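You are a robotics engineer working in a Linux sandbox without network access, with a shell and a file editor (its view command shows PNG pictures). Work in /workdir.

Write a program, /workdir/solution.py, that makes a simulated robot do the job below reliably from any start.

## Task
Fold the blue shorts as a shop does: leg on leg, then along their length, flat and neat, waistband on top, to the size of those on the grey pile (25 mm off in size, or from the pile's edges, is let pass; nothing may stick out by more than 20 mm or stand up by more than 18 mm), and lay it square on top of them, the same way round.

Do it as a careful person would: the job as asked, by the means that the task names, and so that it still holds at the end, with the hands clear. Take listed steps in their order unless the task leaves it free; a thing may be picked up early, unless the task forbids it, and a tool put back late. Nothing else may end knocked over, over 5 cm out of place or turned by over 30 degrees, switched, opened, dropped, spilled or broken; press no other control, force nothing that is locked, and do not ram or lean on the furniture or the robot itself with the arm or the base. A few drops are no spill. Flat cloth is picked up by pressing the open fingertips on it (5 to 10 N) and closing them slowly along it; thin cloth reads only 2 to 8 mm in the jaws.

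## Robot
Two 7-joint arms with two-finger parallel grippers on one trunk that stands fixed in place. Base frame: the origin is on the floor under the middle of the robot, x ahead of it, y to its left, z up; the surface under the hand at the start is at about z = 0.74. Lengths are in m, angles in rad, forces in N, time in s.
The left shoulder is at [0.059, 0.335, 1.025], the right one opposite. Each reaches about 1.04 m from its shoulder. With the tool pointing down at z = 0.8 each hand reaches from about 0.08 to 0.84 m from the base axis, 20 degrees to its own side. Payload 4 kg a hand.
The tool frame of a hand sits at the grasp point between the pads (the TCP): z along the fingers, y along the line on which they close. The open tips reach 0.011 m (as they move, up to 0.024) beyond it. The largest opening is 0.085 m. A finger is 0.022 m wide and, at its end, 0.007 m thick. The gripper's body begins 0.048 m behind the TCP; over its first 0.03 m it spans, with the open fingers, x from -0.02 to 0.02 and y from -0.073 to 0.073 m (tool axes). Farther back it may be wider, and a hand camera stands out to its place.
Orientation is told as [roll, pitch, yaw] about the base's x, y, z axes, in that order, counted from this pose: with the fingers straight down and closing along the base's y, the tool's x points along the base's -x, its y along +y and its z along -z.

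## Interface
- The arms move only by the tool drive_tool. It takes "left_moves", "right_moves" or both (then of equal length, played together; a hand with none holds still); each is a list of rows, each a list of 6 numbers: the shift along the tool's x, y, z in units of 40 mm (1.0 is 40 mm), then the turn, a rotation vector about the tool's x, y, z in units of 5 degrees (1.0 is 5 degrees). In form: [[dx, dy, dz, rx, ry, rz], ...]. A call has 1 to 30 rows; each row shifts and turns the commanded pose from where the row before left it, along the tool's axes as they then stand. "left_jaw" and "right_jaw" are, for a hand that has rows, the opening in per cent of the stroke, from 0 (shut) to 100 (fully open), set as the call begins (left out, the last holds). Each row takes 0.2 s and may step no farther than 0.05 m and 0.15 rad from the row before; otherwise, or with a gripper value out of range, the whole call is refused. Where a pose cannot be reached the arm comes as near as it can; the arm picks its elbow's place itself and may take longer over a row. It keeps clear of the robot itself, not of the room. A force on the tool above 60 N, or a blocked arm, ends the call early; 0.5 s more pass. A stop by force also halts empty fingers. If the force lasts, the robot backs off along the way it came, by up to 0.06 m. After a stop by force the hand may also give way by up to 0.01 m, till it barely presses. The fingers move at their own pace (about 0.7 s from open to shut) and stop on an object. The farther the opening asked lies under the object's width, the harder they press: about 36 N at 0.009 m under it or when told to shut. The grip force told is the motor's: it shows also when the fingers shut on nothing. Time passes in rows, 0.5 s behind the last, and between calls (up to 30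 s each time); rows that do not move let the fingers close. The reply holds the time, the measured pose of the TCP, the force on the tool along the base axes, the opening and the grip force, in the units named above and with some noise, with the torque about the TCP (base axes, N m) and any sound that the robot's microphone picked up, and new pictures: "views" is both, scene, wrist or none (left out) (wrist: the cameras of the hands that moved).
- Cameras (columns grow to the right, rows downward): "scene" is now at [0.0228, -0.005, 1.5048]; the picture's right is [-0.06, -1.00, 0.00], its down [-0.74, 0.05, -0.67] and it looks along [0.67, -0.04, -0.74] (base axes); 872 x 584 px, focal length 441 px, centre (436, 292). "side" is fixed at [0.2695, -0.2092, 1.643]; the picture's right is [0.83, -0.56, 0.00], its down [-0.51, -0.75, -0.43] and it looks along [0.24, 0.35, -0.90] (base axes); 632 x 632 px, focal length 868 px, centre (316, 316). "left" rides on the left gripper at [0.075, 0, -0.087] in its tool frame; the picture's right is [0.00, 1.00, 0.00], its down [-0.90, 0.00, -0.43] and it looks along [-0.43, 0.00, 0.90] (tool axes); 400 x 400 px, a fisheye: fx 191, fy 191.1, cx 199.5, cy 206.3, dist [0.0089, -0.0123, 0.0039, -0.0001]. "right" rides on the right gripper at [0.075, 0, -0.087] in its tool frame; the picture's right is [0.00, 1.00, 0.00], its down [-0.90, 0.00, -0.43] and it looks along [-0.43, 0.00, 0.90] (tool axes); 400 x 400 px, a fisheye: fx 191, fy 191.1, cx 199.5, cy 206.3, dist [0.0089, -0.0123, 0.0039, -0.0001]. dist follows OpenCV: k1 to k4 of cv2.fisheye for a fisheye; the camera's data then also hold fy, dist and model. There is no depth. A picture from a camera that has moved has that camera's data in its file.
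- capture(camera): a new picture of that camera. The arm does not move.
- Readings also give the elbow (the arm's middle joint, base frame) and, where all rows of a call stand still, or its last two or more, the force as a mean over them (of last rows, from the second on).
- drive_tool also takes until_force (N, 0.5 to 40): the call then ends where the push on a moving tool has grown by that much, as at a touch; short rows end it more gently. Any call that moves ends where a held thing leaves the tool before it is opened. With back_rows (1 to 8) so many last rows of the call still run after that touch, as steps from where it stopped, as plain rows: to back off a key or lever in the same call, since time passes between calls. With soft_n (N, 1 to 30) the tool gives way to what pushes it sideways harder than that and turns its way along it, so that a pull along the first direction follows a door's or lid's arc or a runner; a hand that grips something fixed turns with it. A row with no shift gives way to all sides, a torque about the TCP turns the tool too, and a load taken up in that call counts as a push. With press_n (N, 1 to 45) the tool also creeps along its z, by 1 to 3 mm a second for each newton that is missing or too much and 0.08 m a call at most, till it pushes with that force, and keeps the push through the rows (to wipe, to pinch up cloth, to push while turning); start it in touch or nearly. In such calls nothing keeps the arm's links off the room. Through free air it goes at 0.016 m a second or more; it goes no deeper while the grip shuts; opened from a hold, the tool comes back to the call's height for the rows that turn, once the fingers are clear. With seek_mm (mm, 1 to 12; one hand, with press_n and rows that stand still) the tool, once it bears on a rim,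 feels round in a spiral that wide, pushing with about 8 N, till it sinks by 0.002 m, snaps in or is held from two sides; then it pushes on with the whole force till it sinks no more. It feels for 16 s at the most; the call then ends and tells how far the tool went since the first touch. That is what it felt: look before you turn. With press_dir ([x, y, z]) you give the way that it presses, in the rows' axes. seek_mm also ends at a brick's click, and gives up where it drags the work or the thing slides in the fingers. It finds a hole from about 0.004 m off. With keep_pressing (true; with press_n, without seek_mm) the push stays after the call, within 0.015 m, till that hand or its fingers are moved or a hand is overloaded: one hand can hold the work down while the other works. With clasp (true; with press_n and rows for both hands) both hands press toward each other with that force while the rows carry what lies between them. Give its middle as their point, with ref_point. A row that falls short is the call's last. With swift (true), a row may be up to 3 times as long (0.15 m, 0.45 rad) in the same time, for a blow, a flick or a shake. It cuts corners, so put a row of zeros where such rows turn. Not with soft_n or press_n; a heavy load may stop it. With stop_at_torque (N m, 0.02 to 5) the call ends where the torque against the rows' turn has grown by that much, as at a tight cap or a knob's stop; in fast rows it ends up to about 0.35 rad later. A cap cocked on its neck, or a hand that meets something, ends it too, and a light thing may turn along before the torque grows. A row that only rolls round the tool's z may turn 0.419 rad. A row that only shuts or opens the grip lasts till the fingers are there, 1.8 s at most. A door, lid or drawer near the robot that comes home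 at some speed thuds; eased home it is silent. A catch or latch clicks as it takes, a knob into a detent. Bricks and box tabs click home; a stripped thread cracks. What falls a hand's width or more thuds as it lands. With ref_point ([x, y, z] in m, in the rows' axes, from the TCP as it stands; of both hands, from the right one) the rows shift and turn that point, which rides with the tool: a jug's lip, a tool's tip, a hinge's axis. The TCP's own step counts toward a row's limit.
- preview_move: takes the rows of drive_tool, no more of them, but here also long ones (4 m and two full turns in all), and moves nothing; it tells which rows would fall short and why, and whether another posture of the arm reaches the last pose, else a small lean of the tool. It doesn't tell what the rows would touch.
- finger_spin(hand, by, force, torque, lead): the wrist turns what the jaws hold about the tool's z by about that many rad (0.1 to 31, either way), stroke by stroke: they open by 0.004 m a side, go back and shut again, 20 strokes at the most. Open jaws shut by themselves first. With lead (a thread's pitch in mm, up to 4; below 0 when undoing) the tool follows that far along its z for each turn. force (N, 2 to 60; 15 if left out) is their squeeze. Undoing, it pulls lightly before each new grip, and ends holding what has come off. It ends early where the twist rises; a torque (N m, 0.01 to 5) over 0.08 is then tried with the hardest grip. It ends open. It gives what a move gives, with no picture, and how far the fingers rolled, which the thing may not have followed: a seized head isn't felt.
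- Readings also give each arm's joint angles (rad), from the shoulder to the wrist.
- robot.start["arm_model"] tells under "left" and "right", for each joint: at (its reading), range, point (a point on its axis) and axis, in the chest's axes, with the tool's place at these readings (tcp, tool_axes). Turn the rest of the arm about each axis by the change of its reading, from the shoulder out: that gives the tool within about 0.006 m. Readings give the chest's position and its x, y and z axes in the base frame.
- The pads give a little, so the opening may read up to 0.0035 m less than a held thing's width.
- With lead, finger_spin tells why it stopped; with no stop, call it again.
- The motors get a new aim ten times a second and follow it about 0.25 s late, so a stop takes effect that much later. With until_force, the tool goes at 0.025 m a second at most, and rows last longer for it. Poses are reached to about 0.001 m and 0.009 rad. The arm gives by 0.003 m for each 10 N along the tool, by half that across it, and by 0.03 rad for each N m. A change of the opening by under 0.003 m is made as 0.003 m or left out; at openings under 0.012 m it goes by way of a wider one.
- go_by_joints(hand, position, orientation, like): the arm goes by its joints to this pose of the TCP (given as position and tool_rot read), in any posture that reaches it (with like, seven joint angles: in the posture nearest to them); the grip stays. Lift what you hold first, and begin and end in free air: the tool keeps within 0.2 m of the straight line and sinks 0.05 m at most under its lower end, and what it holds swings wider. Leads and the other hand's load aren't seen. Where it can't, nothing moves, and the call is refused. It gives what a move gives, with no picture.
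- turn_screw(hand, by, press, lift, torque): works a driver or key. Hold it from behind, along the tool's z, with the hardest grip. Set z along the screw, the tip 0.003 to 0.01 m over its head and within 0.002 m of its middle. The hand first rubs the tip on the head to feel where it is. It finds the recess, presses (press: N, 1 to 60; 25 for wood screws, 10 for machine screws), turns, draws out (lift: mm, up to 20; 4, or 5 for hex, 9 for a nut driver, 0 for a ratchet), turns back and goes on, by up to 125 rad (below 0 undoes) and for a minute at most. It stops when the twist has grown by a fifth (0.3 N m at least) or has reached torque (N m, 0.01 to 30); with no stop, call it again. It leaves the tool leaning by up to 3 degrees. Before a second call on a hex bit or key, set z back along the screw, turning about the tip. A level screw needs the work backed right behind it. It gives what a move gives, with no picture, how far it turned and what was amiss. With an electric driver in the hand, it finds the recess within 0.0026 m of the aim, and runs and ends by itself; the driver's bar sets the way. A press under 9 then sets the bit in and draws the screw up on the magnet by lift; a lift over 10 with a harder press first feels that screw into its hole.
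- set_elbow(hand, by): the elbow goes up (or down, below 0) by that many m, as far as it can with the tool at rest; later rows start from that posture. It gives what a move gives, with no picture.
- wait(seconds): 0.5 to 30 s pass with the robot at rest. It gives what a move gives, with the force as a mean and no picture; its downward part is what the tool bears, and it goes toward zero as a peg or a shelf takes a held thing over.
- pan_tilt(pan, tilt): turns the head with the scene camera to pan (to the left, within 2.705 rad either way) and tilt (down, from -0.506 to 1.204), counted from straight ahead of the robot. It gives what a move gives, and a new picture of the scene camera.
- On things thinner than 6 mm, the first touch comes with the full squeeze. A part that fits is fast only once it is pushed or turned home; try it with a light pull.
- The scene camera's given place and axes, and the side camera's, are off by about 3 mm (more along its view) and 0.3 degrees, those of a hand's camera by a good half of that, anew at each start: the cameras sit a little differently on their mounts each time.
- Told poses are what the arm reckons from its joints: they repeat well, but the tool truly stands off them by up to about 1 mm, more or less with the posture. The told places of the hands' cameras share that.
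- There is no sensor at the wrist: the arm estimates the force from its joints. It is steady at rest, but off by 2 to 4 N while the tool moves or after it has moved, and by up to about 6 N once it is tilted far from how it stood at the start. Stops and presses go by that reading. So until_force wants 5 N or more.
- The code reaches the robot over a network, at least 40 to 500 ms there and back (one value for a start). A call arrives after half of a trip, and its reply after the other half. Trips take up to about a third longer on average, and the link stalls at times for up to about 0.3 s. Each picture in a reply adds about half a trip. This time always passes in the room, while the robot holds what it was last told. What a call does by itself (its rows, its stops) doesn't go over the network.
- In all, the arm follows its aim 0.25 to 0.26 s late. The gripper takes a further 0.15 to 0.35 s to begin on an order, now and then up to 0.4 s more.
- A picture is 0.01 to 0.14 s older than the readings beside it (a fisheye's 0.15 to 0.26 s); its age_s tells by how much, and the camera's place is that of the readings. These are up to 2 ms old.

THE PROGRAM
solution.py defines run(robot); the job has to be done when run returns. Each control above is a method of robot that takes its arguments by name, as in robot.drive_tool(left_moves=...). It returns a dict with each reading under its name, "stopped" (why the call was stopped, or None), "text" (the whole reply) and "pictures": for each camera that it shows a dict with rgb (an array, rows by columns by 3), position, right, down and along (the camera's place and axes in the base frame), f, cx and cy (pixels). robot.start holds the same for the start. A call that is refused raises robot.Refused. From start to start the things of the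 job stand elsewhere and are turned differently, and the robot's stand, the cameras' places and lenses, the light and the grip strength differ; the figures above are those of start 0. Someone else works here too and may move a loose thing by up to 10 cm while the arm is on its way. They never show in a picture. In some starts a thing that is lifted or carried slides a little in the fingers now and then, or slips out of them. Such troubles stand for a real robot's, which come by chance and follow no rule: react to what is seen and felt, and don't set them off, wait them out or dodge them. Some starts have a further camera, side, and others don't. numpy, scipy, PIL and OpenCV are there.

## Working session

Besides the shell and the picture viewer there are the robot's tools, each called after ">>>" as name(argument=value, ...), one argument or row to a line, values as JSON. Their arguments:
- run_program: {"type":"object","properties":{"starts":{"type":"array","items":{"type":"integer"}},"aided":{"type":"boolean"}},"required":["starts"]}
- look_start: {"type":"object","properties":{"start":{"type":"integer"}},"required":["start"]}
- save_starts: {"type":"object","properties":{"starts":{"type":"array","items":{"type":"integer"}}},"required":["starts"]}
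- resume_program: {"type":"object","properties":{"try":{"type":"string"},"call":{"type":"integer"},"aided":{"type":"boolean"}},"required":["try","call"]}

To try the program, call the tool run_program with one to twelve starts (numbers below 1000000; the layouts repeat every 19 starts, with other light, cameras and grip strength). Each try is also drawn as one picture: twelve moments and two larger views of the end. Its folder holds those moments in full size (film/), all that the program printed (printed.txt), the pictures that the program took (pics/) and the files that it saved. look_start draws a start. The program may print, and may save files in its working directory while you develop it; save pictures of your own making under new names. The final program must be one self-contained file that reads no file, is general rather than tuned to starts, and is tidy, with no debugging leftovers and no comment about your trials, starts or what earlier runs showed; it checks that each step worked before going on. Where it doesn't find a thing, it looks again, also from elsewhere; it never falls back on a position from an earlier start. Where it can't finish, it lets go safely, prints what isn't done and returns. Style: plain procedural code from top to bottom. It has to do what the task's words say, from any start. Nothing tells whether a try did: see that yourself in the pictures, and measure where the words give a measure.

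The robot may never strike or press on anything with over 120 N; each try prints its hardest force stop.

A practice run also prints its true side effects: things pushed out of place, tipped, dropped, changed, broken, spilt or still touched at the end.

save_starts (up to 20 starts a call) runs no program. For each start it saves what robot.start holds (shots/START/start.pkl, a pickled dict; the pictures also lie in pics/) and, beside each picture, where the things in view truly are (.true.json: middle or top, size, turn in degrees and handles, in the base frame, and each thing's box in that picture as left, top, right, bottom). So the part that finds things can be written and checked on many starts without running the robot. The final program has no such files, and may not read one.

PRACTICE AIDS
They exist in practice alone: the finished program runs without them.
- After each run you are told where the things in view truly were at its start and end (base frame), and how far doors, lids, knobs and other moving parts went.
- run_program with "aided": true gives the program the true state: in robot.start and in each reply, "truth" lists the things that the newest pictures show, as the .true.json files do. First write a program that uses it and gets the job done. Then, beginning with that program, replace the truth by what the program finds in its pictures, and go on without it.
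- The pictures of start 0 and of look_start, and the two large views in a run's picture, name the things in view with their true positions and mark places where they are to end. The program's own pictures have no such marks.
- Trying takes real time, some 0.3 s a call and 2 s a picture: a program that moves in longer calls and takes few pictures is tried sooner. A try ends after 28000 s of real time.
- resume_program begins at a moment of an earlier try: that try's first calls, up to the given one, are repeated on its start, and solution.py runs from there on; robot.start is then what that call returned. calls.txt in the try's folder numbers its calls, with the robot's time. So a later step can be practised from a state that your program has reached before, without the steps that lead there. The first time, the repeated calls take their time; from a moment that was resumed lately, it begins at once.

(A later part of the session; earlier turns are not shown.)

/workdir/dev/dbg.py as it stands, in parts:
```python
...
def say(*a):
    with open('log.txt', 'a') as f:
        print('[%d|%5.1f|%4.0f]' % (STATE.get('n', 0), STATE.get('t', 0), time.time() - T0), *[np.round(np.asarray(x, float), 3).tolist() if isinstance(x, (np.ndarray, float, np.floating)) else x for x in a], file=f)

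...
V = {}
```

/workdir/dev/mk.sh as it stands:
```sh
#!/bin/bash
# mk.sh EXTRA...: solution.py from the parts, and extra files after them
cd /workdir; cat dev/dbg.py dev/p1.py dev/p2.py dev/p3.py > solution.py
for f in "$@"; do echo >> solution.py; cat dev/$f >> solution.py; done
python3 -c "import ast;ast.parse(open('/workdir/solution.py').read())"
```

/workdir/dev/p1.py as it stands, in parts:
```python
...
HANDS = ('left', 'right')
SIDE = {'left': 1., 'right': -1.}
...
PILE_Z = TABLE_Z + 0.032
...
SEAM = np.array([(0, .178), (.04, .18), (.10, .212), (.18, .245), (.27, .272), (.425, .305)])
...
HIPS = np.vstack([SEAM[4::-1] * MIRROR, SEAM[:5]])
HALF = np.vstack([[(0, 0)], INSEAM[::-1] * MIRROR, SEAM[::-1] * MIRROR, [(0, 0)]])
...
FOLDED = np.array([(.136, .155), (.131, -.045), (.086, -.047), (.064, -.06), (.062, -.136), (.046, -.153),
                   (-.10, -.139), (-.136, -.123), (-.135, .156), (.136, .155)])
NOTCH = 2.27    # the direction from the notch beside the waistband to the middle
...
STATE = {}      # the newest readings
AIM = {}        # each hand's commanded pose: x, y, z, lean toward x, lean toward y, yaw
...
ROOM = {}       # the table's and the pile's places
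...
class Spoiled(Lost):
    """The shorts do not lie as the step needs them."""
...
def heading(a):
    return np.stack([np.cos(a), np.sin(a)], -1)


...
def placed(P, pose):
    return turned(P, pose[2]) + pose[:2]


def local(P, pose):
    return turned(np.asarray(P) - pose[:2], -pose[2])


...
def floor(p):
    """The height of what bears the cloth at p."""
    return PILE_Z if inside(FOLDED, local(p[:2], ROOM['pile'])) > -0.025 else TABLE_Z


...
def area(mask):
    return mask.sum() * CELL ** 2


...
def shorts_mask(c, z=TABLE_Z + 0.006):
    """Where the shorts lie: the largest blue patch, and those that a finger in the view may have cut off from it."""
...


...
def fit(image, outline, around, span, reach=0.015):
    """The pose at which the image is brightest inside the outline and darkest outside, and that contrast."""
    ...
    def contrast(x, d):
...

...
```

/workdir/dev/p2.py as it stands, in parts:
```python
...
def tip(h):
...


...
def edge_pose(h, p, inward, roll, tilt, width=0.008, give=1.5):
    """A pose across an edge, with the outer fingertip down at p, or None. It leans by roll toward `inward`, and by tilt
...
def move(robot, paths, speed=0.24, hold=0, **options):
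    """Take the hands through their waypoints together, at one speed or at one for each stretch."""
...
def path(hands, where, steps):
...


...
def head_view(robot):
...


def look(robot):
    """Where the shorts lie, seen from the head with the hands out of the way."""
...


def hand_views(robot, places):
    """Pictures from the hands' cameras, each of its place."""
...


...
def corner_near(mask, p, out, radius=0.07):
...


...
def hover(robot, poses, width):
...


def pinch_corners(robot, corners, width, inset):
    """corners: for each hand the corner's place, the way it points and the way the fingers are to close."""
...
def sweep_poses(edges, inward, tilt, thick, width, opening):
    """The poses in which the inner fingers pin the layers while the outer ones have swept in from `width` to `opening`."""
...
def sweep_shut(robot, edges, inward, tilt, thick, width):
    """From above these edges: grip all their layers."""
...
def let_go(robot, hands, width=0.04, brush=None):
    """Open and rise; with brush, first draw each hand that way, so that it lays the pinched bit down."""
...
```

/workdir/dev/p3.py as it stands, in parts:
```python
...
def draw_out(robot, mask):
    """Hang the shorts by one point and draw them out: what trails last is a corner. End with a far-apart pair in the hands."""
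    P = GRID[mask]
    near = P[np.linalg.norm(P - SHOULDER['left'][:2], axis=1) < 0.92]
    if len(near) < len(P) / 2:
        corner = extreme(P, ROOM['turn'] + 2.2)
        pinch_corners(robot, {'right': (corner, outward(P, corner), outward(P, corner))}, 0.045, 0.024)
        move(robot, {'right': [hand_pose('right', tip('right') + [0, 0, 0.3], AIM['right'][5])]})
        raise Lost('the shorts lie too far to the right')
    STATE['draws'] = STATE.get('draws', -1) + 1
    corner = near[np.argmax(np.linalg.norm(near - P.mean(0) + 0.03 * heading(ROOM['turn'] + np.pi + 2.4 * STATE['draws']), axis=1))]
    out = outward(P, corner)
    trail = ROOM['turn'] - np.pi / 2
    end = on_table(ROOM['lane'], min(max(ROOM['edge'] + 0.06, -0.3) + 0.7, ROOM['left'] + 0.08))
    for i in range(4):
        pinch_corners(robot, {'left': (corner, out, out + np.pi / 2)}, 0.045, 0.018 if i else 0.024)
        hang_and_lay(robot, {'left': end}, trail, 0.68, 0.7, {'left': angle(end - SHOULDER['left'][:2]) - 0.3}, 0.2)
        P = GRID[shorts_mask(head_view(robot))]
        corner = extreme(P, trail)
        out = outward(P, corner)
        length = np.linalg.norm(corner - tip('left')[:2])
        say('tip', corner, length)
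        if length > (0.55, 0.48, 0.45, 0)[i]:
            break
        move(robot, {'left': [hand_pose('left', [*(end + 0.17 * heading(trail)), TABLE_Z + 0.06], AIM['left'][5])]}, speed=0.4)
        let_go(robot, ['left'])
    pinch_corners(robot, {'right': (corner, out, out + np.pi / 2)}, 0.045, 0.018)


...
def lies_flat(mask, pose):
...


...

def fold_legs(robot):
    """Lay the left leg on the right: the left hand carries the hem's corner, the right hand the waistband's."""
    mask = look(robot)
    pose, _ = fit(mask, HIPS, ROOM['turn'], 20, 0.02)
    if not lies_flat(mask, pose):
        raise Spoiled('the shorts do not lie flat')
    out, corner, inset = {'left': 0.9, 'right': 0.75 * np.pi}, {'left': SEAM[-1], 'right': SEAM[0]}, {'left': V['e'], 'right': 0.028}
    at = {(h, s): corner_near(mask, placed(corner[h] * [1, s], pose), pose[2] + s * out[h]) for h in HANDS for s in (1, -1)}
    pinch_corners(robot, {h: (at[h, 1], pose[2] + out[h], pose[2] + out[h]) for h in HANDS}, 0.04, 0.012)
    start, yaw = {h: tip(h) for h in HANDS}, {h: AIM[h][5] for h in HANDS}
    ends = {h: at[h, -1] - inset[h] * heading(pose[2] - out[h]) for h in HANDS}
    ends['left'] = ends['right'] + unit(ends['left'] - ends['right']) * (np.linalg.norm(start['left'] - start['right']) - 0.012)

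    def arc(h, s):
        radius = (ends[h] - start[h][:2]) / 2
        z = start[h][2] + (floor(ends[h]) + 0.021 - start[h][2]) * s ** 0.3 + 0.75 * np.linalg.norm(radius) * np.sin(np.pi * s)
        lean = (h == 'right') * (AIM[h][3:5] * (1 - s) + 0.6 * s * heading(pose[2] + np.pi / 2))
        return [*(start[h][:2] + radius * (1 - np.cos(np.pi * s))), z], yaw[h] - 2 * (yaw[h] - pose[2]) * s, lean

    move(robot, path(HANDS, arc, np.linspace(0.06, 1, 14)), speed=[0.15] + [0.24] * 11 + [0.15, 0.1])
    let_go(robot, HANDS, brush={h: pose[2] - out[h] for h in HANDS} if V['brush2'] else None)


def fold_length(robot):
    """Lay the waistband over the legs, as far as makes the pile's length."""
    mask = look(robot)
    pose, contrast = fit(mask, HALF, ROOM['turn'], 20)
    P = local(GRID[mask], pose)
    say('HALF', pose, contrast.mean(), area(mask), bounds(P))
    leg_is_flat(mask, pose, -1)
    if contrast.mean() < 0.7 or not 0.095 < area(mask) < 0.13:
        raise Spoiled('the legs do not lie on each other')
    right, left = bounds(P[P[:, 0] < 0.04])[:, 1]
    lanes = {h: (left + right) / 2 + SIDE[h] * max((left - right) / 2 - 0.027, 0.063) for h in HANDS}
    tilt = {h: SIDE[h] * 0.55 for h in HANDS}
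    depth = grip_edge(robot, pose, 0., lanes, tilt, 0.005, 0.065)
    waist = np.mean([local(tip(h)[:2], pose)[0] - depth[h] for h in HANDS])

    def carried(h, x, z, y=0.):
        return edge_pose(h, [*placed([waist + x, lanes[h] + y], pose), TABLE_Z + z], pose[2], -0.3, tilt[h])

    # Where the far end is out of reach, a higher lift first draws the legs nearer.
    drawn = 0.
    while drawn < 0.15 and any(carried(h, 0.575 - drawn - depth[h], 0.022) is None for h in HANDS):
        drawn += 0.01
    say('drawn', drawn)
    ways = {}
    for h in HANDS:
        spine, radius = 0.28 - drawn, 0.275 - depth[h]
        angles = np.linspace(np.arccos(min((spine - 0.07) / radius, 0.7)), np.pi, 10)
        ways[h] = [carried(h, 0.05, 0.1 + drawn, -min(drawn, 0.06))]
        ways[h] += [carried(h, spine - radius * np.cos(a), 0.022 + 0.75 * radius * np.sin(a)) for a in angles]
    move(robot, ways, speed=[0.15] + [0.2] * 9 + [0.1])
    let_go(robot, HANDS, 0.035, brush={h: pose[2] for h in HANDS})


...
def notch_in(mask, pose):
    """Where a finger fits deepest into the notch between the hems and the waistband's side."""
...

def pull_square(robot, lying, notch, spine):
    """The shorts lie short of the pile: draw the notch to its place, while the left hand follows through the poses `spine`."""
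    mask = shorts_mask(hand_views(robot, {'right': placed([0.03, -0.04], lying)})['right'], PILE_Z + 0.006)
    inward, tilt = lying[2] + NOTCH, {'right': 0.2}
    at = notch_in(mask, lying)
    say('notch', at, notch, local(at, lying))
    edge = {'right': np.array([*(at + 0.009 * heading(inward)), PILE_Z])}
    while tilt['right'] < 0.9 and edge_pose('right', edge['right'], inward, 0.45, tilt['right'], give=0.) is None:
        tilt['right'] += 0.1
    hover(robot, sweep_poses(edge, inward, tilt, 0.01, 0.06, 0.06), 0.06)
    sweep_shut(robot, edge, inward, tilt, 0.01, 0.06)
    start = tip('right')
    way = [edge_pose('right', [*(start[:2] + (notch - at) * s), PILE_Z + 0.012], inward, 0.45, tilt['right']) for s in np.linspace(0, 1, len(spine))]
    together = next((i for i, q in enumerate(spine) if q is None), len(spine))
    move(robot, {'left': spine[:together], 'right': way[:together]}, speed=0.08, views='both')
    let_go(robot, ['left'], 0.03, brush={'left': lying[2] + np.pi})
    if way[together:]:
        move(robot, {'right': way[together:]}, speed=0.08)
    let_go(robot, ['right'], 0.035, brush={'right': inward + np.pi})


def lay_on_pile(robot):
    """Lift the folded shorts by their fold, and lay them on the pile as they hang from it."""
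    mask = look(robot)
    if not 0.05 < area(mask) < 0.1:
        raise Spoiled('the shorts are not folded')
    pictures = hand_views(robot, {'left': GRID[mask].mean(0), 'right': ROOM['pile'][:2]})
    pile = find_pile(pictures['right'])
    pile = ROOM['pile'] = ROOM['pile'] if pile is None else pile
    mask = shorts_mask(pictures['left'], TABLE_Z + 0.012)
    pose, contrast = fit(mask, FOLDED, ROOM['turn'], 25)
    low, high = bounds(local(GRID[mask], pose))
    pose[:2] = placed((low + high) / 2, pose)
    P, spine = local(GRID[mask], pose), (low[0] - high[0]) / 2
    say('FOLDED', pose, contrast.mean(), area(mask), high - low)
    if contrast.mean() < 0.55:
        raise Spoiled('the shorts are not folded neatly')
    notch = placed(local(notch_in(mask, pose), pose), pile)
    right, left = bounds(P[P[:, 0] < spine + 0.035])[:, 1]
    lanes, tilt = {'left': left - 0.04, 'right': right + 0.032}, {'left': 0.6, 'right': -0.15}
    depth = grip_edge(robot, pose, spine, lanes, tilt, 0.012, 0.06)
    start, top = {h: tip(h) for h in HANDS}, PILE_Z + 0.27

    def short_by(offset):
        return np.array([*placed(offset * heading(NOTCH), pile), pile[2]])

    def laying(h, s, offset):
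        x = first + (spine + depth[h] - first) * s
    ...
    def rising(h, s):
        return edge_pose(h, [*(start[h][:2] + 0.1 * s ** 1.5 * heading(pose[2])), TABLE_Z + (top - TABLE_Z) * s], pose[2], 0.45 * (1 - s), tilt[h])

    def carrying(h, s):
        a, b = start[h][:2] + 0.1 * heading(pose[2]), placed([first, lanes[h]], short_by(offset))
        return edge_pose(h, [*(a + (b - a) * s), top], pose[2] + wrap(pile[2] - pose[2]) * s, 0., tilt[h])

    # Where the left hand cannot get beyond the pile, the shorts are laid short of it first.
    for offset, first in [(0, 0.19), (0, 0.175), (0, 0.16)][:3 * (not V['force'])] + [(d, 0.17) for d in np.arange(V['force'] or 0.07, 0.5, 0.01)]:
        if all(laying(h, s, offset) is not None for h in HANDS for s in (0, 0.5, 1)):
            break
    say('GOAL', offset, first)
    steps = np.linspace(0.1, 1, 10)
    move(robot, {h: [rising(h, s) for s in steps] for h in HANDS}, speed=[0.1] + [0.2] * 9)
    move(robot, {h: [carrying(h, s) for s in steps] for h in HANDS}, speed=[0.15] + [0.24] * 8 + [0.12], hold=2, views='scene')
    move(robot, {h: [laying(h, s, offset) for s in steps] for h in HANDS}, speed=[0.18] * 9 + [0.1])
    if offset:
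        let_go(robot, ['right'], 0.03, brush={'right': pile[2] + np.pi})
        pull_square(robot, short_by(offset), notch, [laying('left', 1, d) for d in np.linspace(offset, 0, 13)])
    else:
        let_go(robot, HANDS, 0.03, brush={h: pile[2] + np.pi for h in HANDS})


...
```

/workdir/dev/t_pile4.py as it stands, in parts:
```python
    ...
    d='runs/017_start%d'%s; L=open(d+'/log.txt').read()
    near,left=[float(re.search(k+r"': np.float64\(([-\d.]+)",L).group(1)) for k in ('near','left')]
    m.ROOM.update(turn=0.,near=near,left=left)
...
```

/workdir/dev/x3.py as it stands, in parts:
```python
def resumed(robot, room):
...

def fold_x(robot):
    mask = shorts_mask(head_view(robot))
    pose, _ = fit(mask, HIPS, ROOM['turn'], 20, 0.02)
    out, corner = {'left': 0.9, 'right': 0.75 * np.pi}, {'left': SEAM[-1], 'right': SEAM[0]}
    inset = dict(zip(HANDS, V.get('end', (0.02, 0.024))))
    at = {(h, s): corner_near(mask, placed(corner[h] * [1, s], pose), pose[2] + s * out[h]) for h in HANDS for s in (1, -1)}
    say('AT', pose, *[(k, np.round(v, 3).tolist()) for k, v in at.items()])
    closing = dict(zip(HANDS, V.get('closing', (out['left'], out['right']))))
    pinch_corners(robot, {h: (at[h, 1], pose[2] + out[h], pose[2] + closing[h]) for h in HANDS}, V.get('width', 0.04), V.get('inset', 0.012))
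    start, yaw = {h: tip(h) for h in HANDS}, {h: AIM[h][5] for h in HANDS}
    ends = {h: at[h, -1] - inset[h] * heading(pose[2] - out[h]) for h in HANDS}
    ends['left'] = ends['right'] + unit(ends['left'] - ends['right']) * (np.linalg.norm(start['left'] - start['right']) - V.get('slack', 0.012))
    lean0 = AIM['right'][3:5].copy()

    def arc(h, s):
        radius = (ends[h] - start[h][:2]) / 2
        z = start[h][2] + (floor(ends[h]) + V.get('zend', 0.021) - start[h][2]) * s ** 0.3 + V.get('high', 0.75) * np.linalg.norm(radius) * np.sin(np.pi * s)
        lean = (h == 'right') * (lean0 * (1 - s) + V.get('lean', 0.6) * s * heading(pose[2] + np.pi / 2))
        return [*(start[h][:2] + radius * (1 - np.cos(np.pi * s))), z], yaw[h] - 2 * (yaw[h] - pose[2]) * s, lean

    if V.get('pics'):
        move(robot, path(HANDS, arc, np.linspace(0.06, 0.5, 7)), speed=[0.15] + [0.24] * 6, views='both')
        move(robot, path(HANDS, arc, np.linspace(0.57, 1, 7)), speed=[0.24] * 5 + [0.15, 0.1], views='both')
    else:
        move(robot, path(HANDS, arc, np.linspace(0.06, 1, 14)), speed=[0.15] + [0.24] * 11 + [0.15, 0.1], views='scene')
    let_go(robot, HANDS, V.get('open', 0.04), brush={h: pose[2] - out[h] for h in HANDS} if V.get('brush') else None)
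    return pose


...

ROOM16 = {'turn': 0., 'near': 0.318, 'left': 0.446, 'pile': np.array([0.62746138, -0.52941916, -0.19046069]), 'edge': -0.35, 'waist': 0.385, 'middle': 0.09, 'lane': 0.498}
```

View /workdir/dev/v.png

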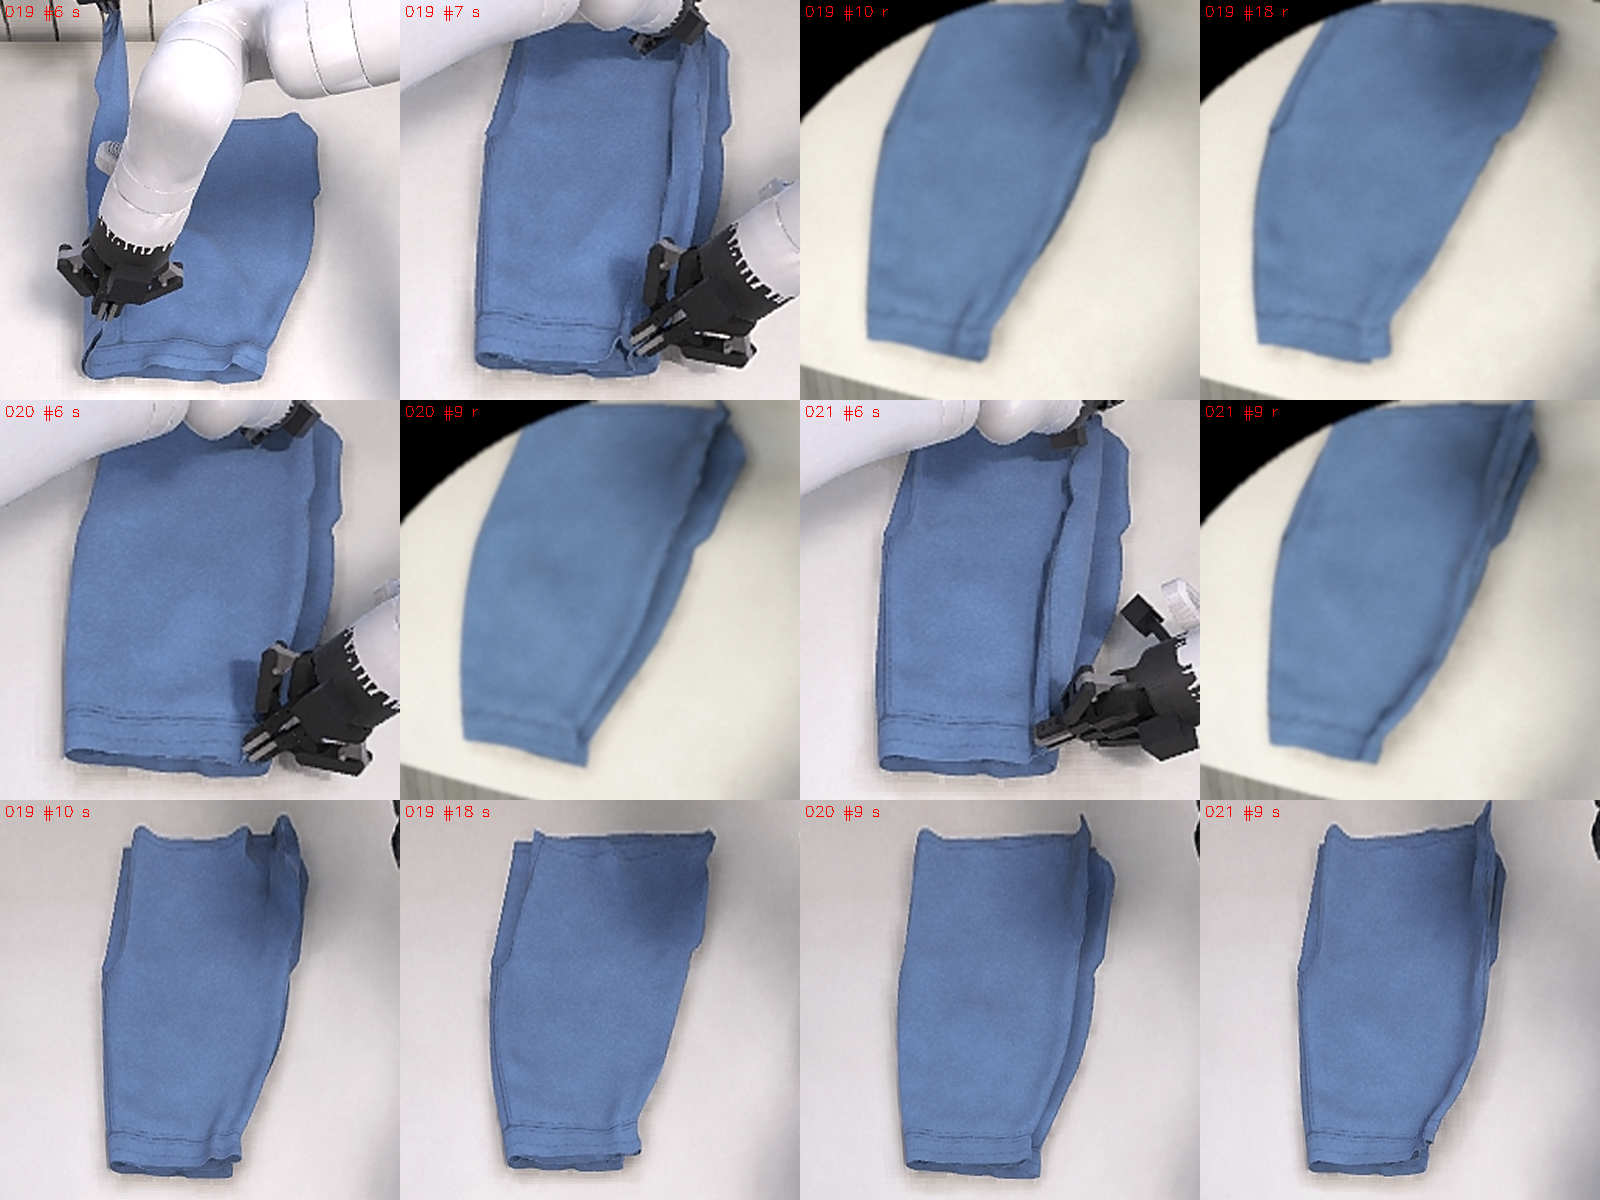

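```bash
cd /workdir; for d in 015_start0 016_start0 018_start4 018_start6 018_start9 018_start8; do echo == $d; grep -A2 -E "press_n=6.*(left_ja|right_j)=0 " runs/$d/log.txt | grep -E "drive . press|LOST|edge" | sed -E "s/, \[[-0-9., ]*\]\)/)/g; s/np.float64//g; s/([0-9]\.[0-9]{4})[0-9]+/\1/g" | cut -c1-230; done; echo; awk -F'[[|]' '$2>=87 && $2<=90' runs/018_start4/log.txt | sed -E "s/, \[[-0-9., ]*\]\)/)/g" | cut -c1-230
```

```text
== 015_start0
[7|170.9| 145]   drive 2 press_n=6 views=wrist left_ja=0 right_j=0  ('l', [0.411, 0.078, 0.768, 0.26, -0.557, -1.667], [-0.6, -1.4, 7.3], 0.0092) ('r', [0.398, -0.072, 0.768, 0.182, 0.546, 1.619], [-0.1, 0.7, 5.1], 0.0076)
[20|200.7| 360]   drive 2 press_n=6 views=wrist left_ja=0 right_j=0  ('l', [0.601, 0.066, 0.77, 0.378, -0.628, -1.741], [-1.8, 0.2, 6.6], 0.0092) ('r', [0.589, -0.156, 0.77, 0.453, 0.141, 1.582], [-0.5, 0.1, 6.6], 0.0084)
== 016_start0
[7|171.5| 118]   drive 2 press_n=6 views=wrist left_ja=0 right_j=0  ('l', [0.411, 0.079, 0.768, 0.261, -0.566, -1.664], [-1.5, -2.6, 7.4], 0.0088) ('r', [0.397, -0.071, 0.769, 0.18, 0.554, 1.616], [-0.7, -0.1, 5.8], 0.0076)
[20|200.7| 317]   drive 2 press_n=6 views=wrist right_j=0  ('r', [0.566, -0.033, 0.768, 0.451, -0.029, 1.498], [0.9, -0.5, 3.7], 0.0099)
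== 018_start4
[87|216.6|1905]   drive 3 press_n=6 left_ja=0 right_j=0  ('l', [0.418, 0.041, 0.768, 0.323, -0.557, -1.64], [-1.8, 0.5, 8.8], 0.0116) ('r', [0.416, -0.109, 0.768, 0.254, 0.562, 1.685], [0.3, 0.0, 6.3], 0.0071)
[87|216.6|1905] edge 0.0 {'left': (-0.0170), 'right': (-0.0251)} {'left': (-0.0239), 'right': (-0.1499)}
[100|246.9|2129]   drive 3 press_n=6 left_ja=0 right_j=0  ('l', [0.704, 0.034, 0.769, 0.438, -0.599, -1.651], [1.9, -1.6, 5.2], 0.0092) ('r', [0.71, -0.205, 0.769, 0.446, 0.18, 1.668], [-0.6, -1.8, 5.0], 0.0048)
[100|246.9|2129] LOST lay_on_pile Lost('the fingers did not catch all layers')
[112|269.9|2281]   drive 3 press_n=6 left_ja=0 right_j=0  ('l', [0.722, 0.037, 0.769, 0.428, -0.6, -1.667], [0.3, -1.4, 4.8], 0.0092) ('r', [0.722, -0.201, 0.769, 0.449, 0.174, 1.649], [-0.1, -1.0, 5.1], 0.0048)
[112|269.9|2281] LOST lay_on_pile Lost('the fingers did not catch all layers')
[124|294.2|2422]   drive 3 press_n=6 left_ja=0 right_j=0  ('l', [0.736, 0.041, 0.77, 0.412, -0.614, -1.689], [3.5, -2.5, 6.9], 0.0085) ('r', [0.734, -0.196, 0.768, 0.45, 0.164, 1.616], [-0.7, -1.1, 3.4], 0.0061)
[124|294.2|2422] edge -0.143 {'left': (-0.1357), 'right': (-0.1397)} {'left': (0.1102), 'right': (-0.1118)}
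== 018_start6
[96|226.7|2126]   drive 3 press_n=6 left_ja=0 right_j=0  ('l', [0.448, 0.036, 0.768, 0.334, -0.546, -1.627], [-2.0, 1.6, 5.4], 0.008) ('r', [0.447, -0.119, 0.768, 0.291, 0.574, 1.715], [0.2, 0.0, 3.3], 0.0044)
[96|226.7|2126] LOST fold_length Lost('the fingers did not catch all layers')
[107|247.7|2297]   drive 3 press_n=6 left_ja=0 right_j=0  ('l', [0.46, 0.042, 0.768, 0.34, -0.542, -1.621], [-2.7, -1.3, 4.5], 0.0095) ('r', [0.452, -0.123, 0.767, 0.289, 0.569, 1.716], [-0.9, 0.2, 3.9], 0.0053)
[107|247.7|2297] edge 0.0 {'left': (-0.0059), 'right': (-0.0209)} {'left': (-0.0205), 'right': (-0.1580)}
[120|278.8|2527]   drive 3 press_n=6 left_ja=0 right_j=0  ('l', [0.736, 0.033, 0.769, 0.459, -0.573, -1.604], [-3.7, -0.5, 1.6], 0.0121) ('r', [0.738, -0.184, 0.772, 0.436, 0.201, 1.717], [-0.2, 0.3, 6.8], 0.0083)
[120|278.8|2527] edge -0.151 {'left': (-0.1392), 'right': (-0.1581)} {'left': (0.1045), 'right': (-0.0952)}
== 018_start9
[108|263.4|2085]   drive 3 press_n=6 left_ja=0 right_j=0  ('l', [0.363, 0.304, 0.766, 0.301, -0.772, -1.539], [-0.1, -1.6, 8.0], 0.0063) ('r', [0.379, 0.135, 0.768, 0.233, 0.595, 1.809], [-2.8, 1.1, 6.6], 0.0073)
[108|263.4|2085] edge 0.0 {'left': (-0.0044), 'right': (-0.0115)} {'left': (-0.0082), 'right': (-0.1485)}
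[121|294.5|2333]   drive 3 press_n=6 left_ja=0 right_j=0  ('l', [0.652, 0.302, 0.771, 0.491, -0.547, -1.558], [0.8, -0.3, 6.6], 0.0119) ('r', [0.676, 0.079, 0.769, 0.427, 0.228, 1.757], [-2.4, 3.4, 4.1], 0.0063)
[121|294.5|2333] edge -0.157 {'left': (-0.1487), 'right': (-0.1594)} {'left': (0.1007), 'right': (-0.1066)}
== 018_start8
[73|198.8|1760]   drive 3 press_n=6 left_ja=0 right_j=0  ('l', [0.465, 0.108, 0.767, 0.171, -0.619, -1.919], [-0.8, 1.2, 1.3], 0.004) ('r', [0.447, -0.043, 0.768, 0.439, 0.464, 1.422], [-0.8, 3.8, 4.4], 0.0065)
[73|198.8|1760] LOST fold_length Lost('the fingers did not catch all layers')
[84|221.3|1896]   drive 3 press_n=6 left_ja=0 right_j=0  ('l', [0.475, 0.102, 0.768, 0.252, -0.593, -1.767], [-1.6, 1.9, 2.7], 0.0045) ('r', [0.458, -0.07, 0.768, 0.373, 0.528, 1.575], [0.0, 4.9, 5.5], 0.0045)
[84|221.3|1896] LOST fold_length Lost('the fingers did not catch all layers')

[87|216.6|1905]   drive 3 press_n=6 left_ja=0 right_j=0  ('l', [0.418, 0.041, 0.768, 0.323, -0.557, -1.64], [-1.8, 0.5, 8.8], 0.0116) ('r', [0.416, -0.109, 0.768, 0.254, 0.562, 1.685], [0.3, 0.0, 6.3], 0.0071)
[87|216.6|1905] edge 0.0 {'left': np.float64(-0.01703135775815249), 'right': np.float64(-0.025193678836333104)} {'left': np.float64(-0.02398528981969847), 'right': np.float64(-0.14998528981969847)}
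[87|216.6|1905] drawn 0.0
[88|223.0|1992]   drive 26   ('l', [0.878, 0.055, 0.79, 0.463, -0.559, -1.687], [0.9, -0.7, 1.8], 0.0068) ('r', [0.88, -0.096, 0.79, 0.475, 0.59, 1.758], [-0.2, 0.5, 2.0], 0.0054)
[89|224.5|2010]   drive 1 left_ja=41 right_j=41  ('l', [0.878, 0.055, 0.79, 0.463, -0.559, -1.687], [1.7, -1.1, 1.8], 0.0347) ('r', [0.88, -0.096, 0.79, 0.475, 0.59, 1.758], [0.0, 0.2, 1.5], 0.0357)
[90|226.8|2031]   drive 6   ('l', [0.909, 0.078, 0.869, 0.577, -0.595, -1.687], [0.4, -1.9, -0.2], 0.0347) ('r', [0.911, -0.116, 0.868, 0.591, 0.621, 1.758], [0.0, -0.4, 1.2], 0.0357)
```

```bash
cd /workdir; python3 - <<'EOF'
s=open('dev/p3.py').read()
a=s.index('def fold_legs'); b=s.index('def fold_length')
s=s[:a]+'''def fold_legs(robot):
    """Lay the left leg on the right: the left hand carries the hem's corner, the right hand the waistband's.
    Only the very corners are pinched, so that the seam between them is taut and cannot flop over."""
    mask = look(robot)
    pose, _ = fit(mask, HIPS, ROOM['turn'], 20, 0.02)
    if not lies_flat(mask, pose):
        raise Spoiled('the shorts do not lie flat')
    out, corner = {'left': 0.9, 'right': 0.75 * np.pi}, {'left': SEAM[-1], 'right': SEAM[0]}
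    at = {(h, s): corner_near(mask, placed(corner[h] * [1, s], pose), pose[2] + s * out[h]) for h in HANDS for s in (1, -1)}
    pinch_corners(robot, {h: (at[h, 1], pose[2] + out[h], pose[2] + out[h]) for h in HANDS}, 0.026, 0.005)
    start, yaw = {h: tip(h) for h in HANDS}, {h: AIM[h][5] for h in HANDS}
    waist = local(at['right', -1], pose) + V.get('we', [0.005, 0.008])
    hem = min(local(at['left', -1], pose)[1], -0.3) + V.get('he', 0.)
    seam = np.linalg.norm(start['left'] - start['right']) - V.get('slack', 0.002)
    ends = {'right': placed(waist, pose), 'left': placed([waist[0] + np.sqrt(seam ** 2 - (hem - waist[1]) ** 2), hem], pose)}
    lean = AIM['right'][3:5].copy()

    def arc(h, s):
        radius = (ends[h] - start[h][:2]) / 2
        z = start[h][2] + (floor(ends[h]) + 0.018 - start[h][2]) * s ** 0.3 + 0.75 * np.linalg.norm(radius) * np.sin(np.pi * s)
        return ([*(start[h][:2] + radius * (1 - np.cos(np.pi * s))), z], yaw[h] - 2 * (yaw[h] - pose[2]) * s,
                (h == 'right') * (lean * (1 - s) + 0.6 * s * heading(pose[2] + np.pi / 2)))

    move(robot, path(HANDS, arc, np.linspace(0.06, 1, 14)), speed=[0.15] + [0.24] * 11 + [0.15, 0.1])
    let_go(robot, HANDS, 0.022)


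'''+s[b:]
s=s.replace("""    lanes = {h: (left + right) / 2 + SIDE[h] * max((left - right) / 2 - 0.027, 0.063) for h in HANDS}
""","""    lanes = {'left': left - 0.018, 'right': min(left - 0.144, right + 0.035)}
""")
s=s.replace("carried(h, 0.575 - drawn - depth[h], 0.022)","carried(h, V.get('X', 0.52) + 0.02 - drawn - depth[h], 0.022)")
s=s.replace("spine, radius = 0.28 - drawn, 0.275 - depth[h]","spine, radius = V.get('X', 0.52) / 2 - drawn, V.get('X', 0.52) / 2 - depth[h]")
s=s.replace("""    move(robot, ways, speed=[0.15] + [0.2] * 9 + [0.1])
    let_go(robot, HANDS, 0.035""","""    move(robot, ways, speed=[0.15] + [0.2] * 9 + [0.1], views='both')
    let_go(robot, HANDS, 0.035""")
s=s.replace("'right': right + 0.032}","'right': right + 0.038}")
s=s.replace("ROOM['left'] + 0.08))","ROOM['left'] - 0.06))")
s=s.replace("V['force']","V.get('force', 0)")
open('dev/p3.py','w').write(s)
s=open('dev/x3.py').read()
s=s[:s.index('def fold_x')]+'''
ROOM16 = {'turn': 0., 'near': 0.318, 'left': 0.446, 'pile': np.array([0.62746138, -0.52941916, -0.19046069]), 'edge': -0.35, 'waist': 0.385, 'middle': 0.09, 'lane': 0.498}


def run(robot):
    resumed(robot, ROOM16)
    try:
        for step in V['steps']:
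            globals()[step](robot)
    except Lost as e:
        say('END', repr(e))
        head_view(robot)
'''
open('dev/x4.py','w').write(s)
EOF
cat > dev/lg.sh <<'EOF'
#!/bin/bash
# lg.sh RUN_START: the log's tags with the truth before them
for d in "$@"; do echo "== $d"; f=$(ls -d /workdir/runs/${d/_/_start}* | head -1)/log.txt; [[ $d == *_* ]] && f=/workdir/runs/${d/_/_start}/log.txt
python3 - $f <<'PY'
import sys,re,os
T=None
for l in open(sys.argv[1]):
    l=l.rstrip().replace('np.float64','')
    l=re.sub(r'(\d\.\d{3})\d+',r'\1',l)
    if 'TRUTH' in l: T=l; continue
    if re.search(r'HALF|FOLDED|RESULT',l) and T: print('     T', re.sub(r'\] \[\[.*','',T.split('TRUTH')[1]).replace(', ',' ').replace('0.','.'))
    if re.search(os.environ.get('TAGS',r'\] V |STATE|tip|HALF|edge|FOLDED|GOAL|RESULT|LOST|END|notch|NO |!|force stop|slipped|Error'),l) and 'SETUP' not in l: print(l[:190])
    elif re.search(r'press_n=6.*(left_ja|right_j)=0 ',l): print('     grip', re.findall(r'\], (0\.0\d*), \[',l))
PY
done
EOF
chmod +x dev/lg.sh; echo '[{"steps":["fold_legs","fold_length","lay_on_pile","inspect"]}]' > dev/queue.json; dev/mk.sh x4.py; cat dev/t_dry.py | head -40
```

```text
import sys, os; sys.path.insert(0, '/workdir/dev')
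from fake import *
from multiprocessing import Pool
piles = {0:(.49,-.463,-97),1:(.601,-.548,-71),2:(.115,-.87,-135),3:(.586,-.747,-105),4:(.409,-.483,-91),5:(.597,-.554,-82),6:(.504,-.535,-70),7:(.455,-.498,-98),8:(.564,-.405,-100),9:(.588,-.185,-79),10:(.711,-.601,-96),11:(.648,-.611,-98),12:(.638,-.619,-107),13:(.643,-.095,-84),14:(.689,-.47,-66),15:(.646,-.5,-66),16:(.646,-.542,-101),17:(.475,-.107,-112),18:(.618,-.442,-90)}
def one(s):
    m = loadsol()
    d = '/tmp/fake/x_start%d' % s; os.makedirs(d, exist_ok=True); os.chdir(d)
    if os.path.exists('log.txt'): os.remove('log.txt')
    x, y, a = piles[s]
    rb = Fake(s, dict(name='folded grey shorts', centre=[x, y, .764], yaw=a))
    m.find_pile = lambda c: np.array([x, y, np.radians(a + 90)])
    try: m.run(rb)
    except Exception as e:
        import traceback; return '%d CRASH %s' % (s, traceback.format_exc()[-700:])
    L = open('log.txt').read().split('\n')
    return '%d t=%.0f calls %d\n' % (s, rb.t, m.STATE['n']) + '\n'.join('    ' + l[:170] for l in L if any(k in l for k in ('NO ', 'drawn', 'LOST', 'END', 'GOAL', 'CLOSE')))
if __name__ == '__main__':
    for r in Pool(6).map(one, [int(a) for a in sys.argv[1:]] or range(19)): print(r)
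```

>>> resume_program(
  try="018_start16",
  call=68,
  aided=true,
)

```text
start 16: the program ran to its end; ended at 272 s after 52 calls; force stops 0; side effects: none; picture: runs/022_start16/film.png
truly, at the start (base frame, m): blue shorts middle [0.608, -0.16, 0.769], its own corners (two of the hem, then the upper outer ends) [[0.578, -0.069, 0.748], [0.509, -0.164, 0.741], [0.661, -0.216, 0.742], [0.633, -0.064, 0.745]], the middle of its top edge [0.719, -0.127, 0.742], 20% lying open; folded grey shorts middle [0.646, -0.542, 0.764], turned -101.0 degrees; folded grey shorts middle [0.641, -0.544, 0.748], turned -104.0 degrees
truly, at the end (base frame, m): blue shorts middle [0.618, -0.502, 0.784], its own corners (two of the hem, then the upper outer ends) [[0.637, -0.654, 0.774], [0.639, -0.6, 0.773], [0.73, -0.594, 0.803], [0.757, -0.58, 0.777]], the middle of its top edge [0.769, -0.432, 0.795], 27% lying open; folded grey shorts middle [0.646, -0.541, 0.764], turned -101.0 degrees; folded grey shorts middle [0.641, -0.543, 0.748], turned -104.0 degrees
```

```bash
cd /workdir; dev/lg.sh 022; cat runs/022*/printed.txt | tail; PX=360 COLS=5 python3 dev/seq.py 022_start16 scene,right 9 99
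```

```text
== 022
[0|162.2|   9] V {'steps': ['fold_legs', 'fold_length', 'lay_on_pile', 'inspect']}
     T  .768 .47 [[.86 -.213 .755] [.836 -.16 .741] [.399 -.08 .748] [.392 -.08 .764]] [.41 .08 .748
[10|183.0| 143] HALF [0.413, 0.079, 0.029] 0.848 0.114 [[-0.022, -0.304], [0.453, 0.006]]
     grip ['0.007', '0.006']
[17|194.1| 210] edge 0.0 {'left': (-0.011), 'right': (-0.027)} {'left': (-0.009), 'right': (-0.151)}
     T  .775 .3 [[.837 -.198 .755] [.816 -.148 .741] [.926 -.069 .768] [.958 -.064 .746]] [.914 .085 .761
[23|210.7| 331] FOLDED [0.813, -0.049, -0.003] 0.786 0.072 [0.29, 0.298]
     grip ['0.012', '0.009']
[30|223.0| 435] edge -0.145 {'left': (-0.147), 'right': (-0.150)} {'left': (0.108), 'right': (-0.098)}
[30|223.0| 435] GOAL 0.1 0.17
[36|243.8| 680] notch [0.679, -0.539] [0.69, -0.63] [0.084, -0.07]
     grip ['0.006']
     T  .812 .27 [[.637 -.654 .774] [.639 -.6 .773] [.73 -.594 .803] [.757 -.58 .777]] [.769 -.432 .795
[51|270.1| 868] RESULT [-0.029, -0.002] -0.099 0.674 0.066 [[-0.033, 0.031], [-0.023, 0.004]]
```

View /workdir/dev/v.png

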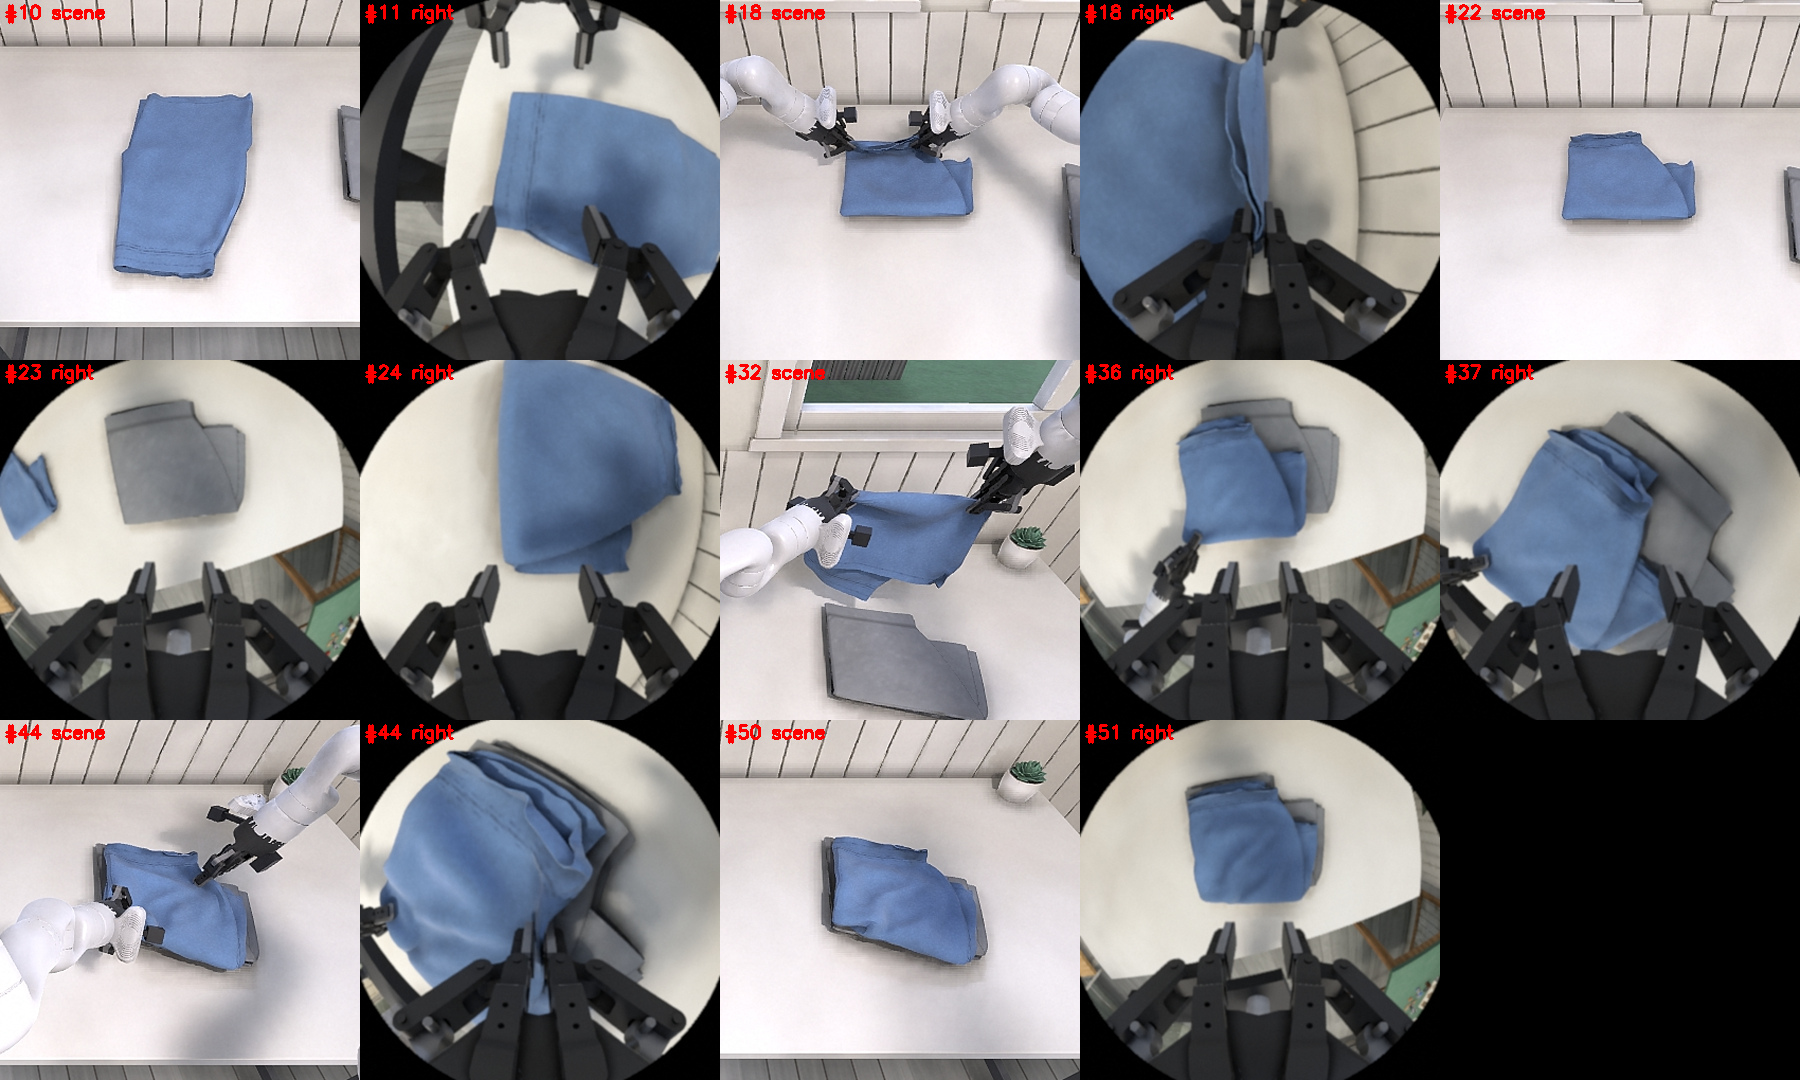

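```bash
cd /workdir; python3 - <<'EOF'
s=open('dev/p3.py').read()
old=s[s.index("    ways = {}\n    for h in HANDS:\n        spine, radius"):s.index("    move(robot, ways, speed=[0.15] + [0.2] * 9")]
new='''    ways = {}
    for h in HANDS:
        spine, radius = V.get('X', 0.515) / 2 - drawn, V.get('X', 0.515) / 2 - depth[h]
        angles = np.linspace(np.arccos(min((spine - depth[h] - 0.09) / radius, 0.6)), np.pi, 10)
        ways[h] = [carried(h, depth[h] + 0.03, 0.06 + 1.6 * drawn, -min(drawn, 0.06))]
        ways[h] += [carried(h, spine - radius * np.cos(a), 0.022 + 0.62 * radius * np.sin(a)) for a in angles]
'''
s=s.replace(old,new).replace("V.get('X', 0.52)","V.get('X', 0.515)")
s=s.replace("min(local(at['left', -1], pose)[1], -0.3) + V.get('he', 0.)","min(local(at['left', -1], pose)[1], V.get('he', -0.312))")
a=s.index('def pull_square'); b=s.index('def lay_on_pile')
s=s[:a]+'''def pull_square(robot, lying, spine):
    """The shorts lie short of the pile: draw them on by the notch, while the left hand follows through the poses `spine`."""
    mask = shorts_mask(hand_views(robot, {'right': placed([0.03, -0.04], lying)})['right'], PILE_Z + 0.006)
    inward, tilt = lying[2] + NOTCH, {'right': 0.2}
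    at = notch_in(mask, lying)
    say('notch', at, local(at, lying))
    edge = {'right': np.array([*(at + 0.009 * heading(inward)), PILE_Z])}
    while tilt['right'] < 0.9 and edge_pose('right', edge['right'], inward, 0.45, tilt['right'], give=0.) is None:
        tilt['right'] += 0.1
    width = V.get('nw', 0.055)
    hover(robot, sweep_poses(edge, inward, tilt, 0.01, width, width), width)
    sweep_shut(robot, edge, inward, tilt, 0.01, width)
    start, shift = tip('right')[:2], ROOM['pile'][:2] - lying[:2] - V.get('taut', 0.006) * heading(inward)
    way = [edge_pose('right', [*(start + shift * s), PILE_Z + 0.012], inward, V.get('nroll', 0.7), tilt['right']) for s in np.linspace(0, 1, len(spine))]
    together = next((i for i, q in enumerate(spine) if q is None or i > V.get('upto', 99)), len(spine))
    move(robot, {'left': spine[:together], 'right': way[:together]}, speed=0.08, views='both')
    let_go(robot, ['left'], 0.03, brush={'left': lying[2] + np.pi})
    if way[together:]:
        move(robot, {'right': way[together:]}, speed=0.08)
    let_go(robot, ['right'], 0.035, brush={'right': inward + np.pi})


'''+s[b:]
s=s.replace("    notch = placed(local(notch_in(mask, pose), pose), pile)\n","")
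s=s.replace("pull_square(robot, short_by(offset), notch, [","pull_square(robot, short_by(offset), [")
s=s.replace("    say('FOLDED', pose, contrast.mean(), area(mask), high - low)","    say('FOLDED', pose, contrast.mean(), area(mask), high - low, pile)")
open('dev/p3.py','w').write(s)
EOF
echo '[{"steps":["fold_legs","fold_length","look"]}]' > dev/queue.json; dev/mk.sh x4.py
```

```text
(no output)
```

>>> resume_program(
  try="018_start16",
  call=68,
  aided=true,
)

```text
start 16: the program ran to its end; ended at 208 s after 22 calls; force stops 0; side effects: none; picture: runs/023_start16/film.png
truly, at the start (base frame, m): blue shorts middle [0.608, -0.16, 0.769], its own corners (two of the hem, then the upper outer ends) [[0.578, -0.069, 0.748], [0.509, -0.164, 0.741], [0.661, -0.216, 0.742], [0.633, -0.064, 0.745]], the middle of its top edge [0.719, -0.127, 0.742], 20% lying open; folded grey shorts middle [0.646, -0.542, 0.764], turned -101.0 degrees; folded grey shorts middle [0.641, -0.544, 0.748], turned -104.0 degrees
truly, at the end (base frame, m): blue shorts middle [0.794, -0.046, 0.751], its own corners (two of the hem, then the upper outer ends) [[0.849, -0.223, 0.754], [0.835, -0.162, 0.741], [0.91, -0.093, 0.771], [0.934, -0.091, 0.757]], the middle of its top edge [0.925, 0.062, 0.764], 29% lying open; folded grey shorts middle [0.646, -0.542, 0.764], turned -101.0 degrees; folded grey shorts middle [0.641, -0.544, 0.748], turned -104.0 degrees
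```

```bash
cd /workdir; dev/lg.sh 023; tail -2 runs/023*/log.txt; tail -3 runs/023*/calls.txt; PX=400 python3 dev/pick.py 023:10:s:t 023:18:s 023:-1:s:t 022:22:s:t
```

```text
== 023
[0|162.2|   4] V {'steps': ['fold_legs', 'fold_length', 'look']}
     T  .768 .48 [[.854 -.226 .753] [.836 -.162 .741] [.399 -.079 .748] [.394 -.08 .764]] [.411 .08 .749
[10|182.5|  83] HALF [0.401, 0.085, -0.017] 0.703 0.116 [[-0.005, -0.302], [0.47, 0.0]]
     grip ['0.007', '0.006']
[17|193.8| 144] edge 0.0 {'left': (0.003), 'right': (-0.008)} {'left': (-0.016), 'right': (-0.143)}
[22|207.4| 235] PIC
[22|207.4| 235]    TRUTH 0.779 0.29 [[0.849, -0.223, 0.754], [0.835, -0.162, 0.741], [0.91, -0.093, 0.771], [0.934, -0.091, 0.757]] [0.925, 0.062, 0.764] [[0.694, 0.096, 0.753], [0.674, -0.183, 0.745], [0.849, -0.223, 0.754], [0.935, 0.065, 0.76]]
88 203.9 s drive_tool
89 207.4 s drive_tool
90 207.5 s capture
```

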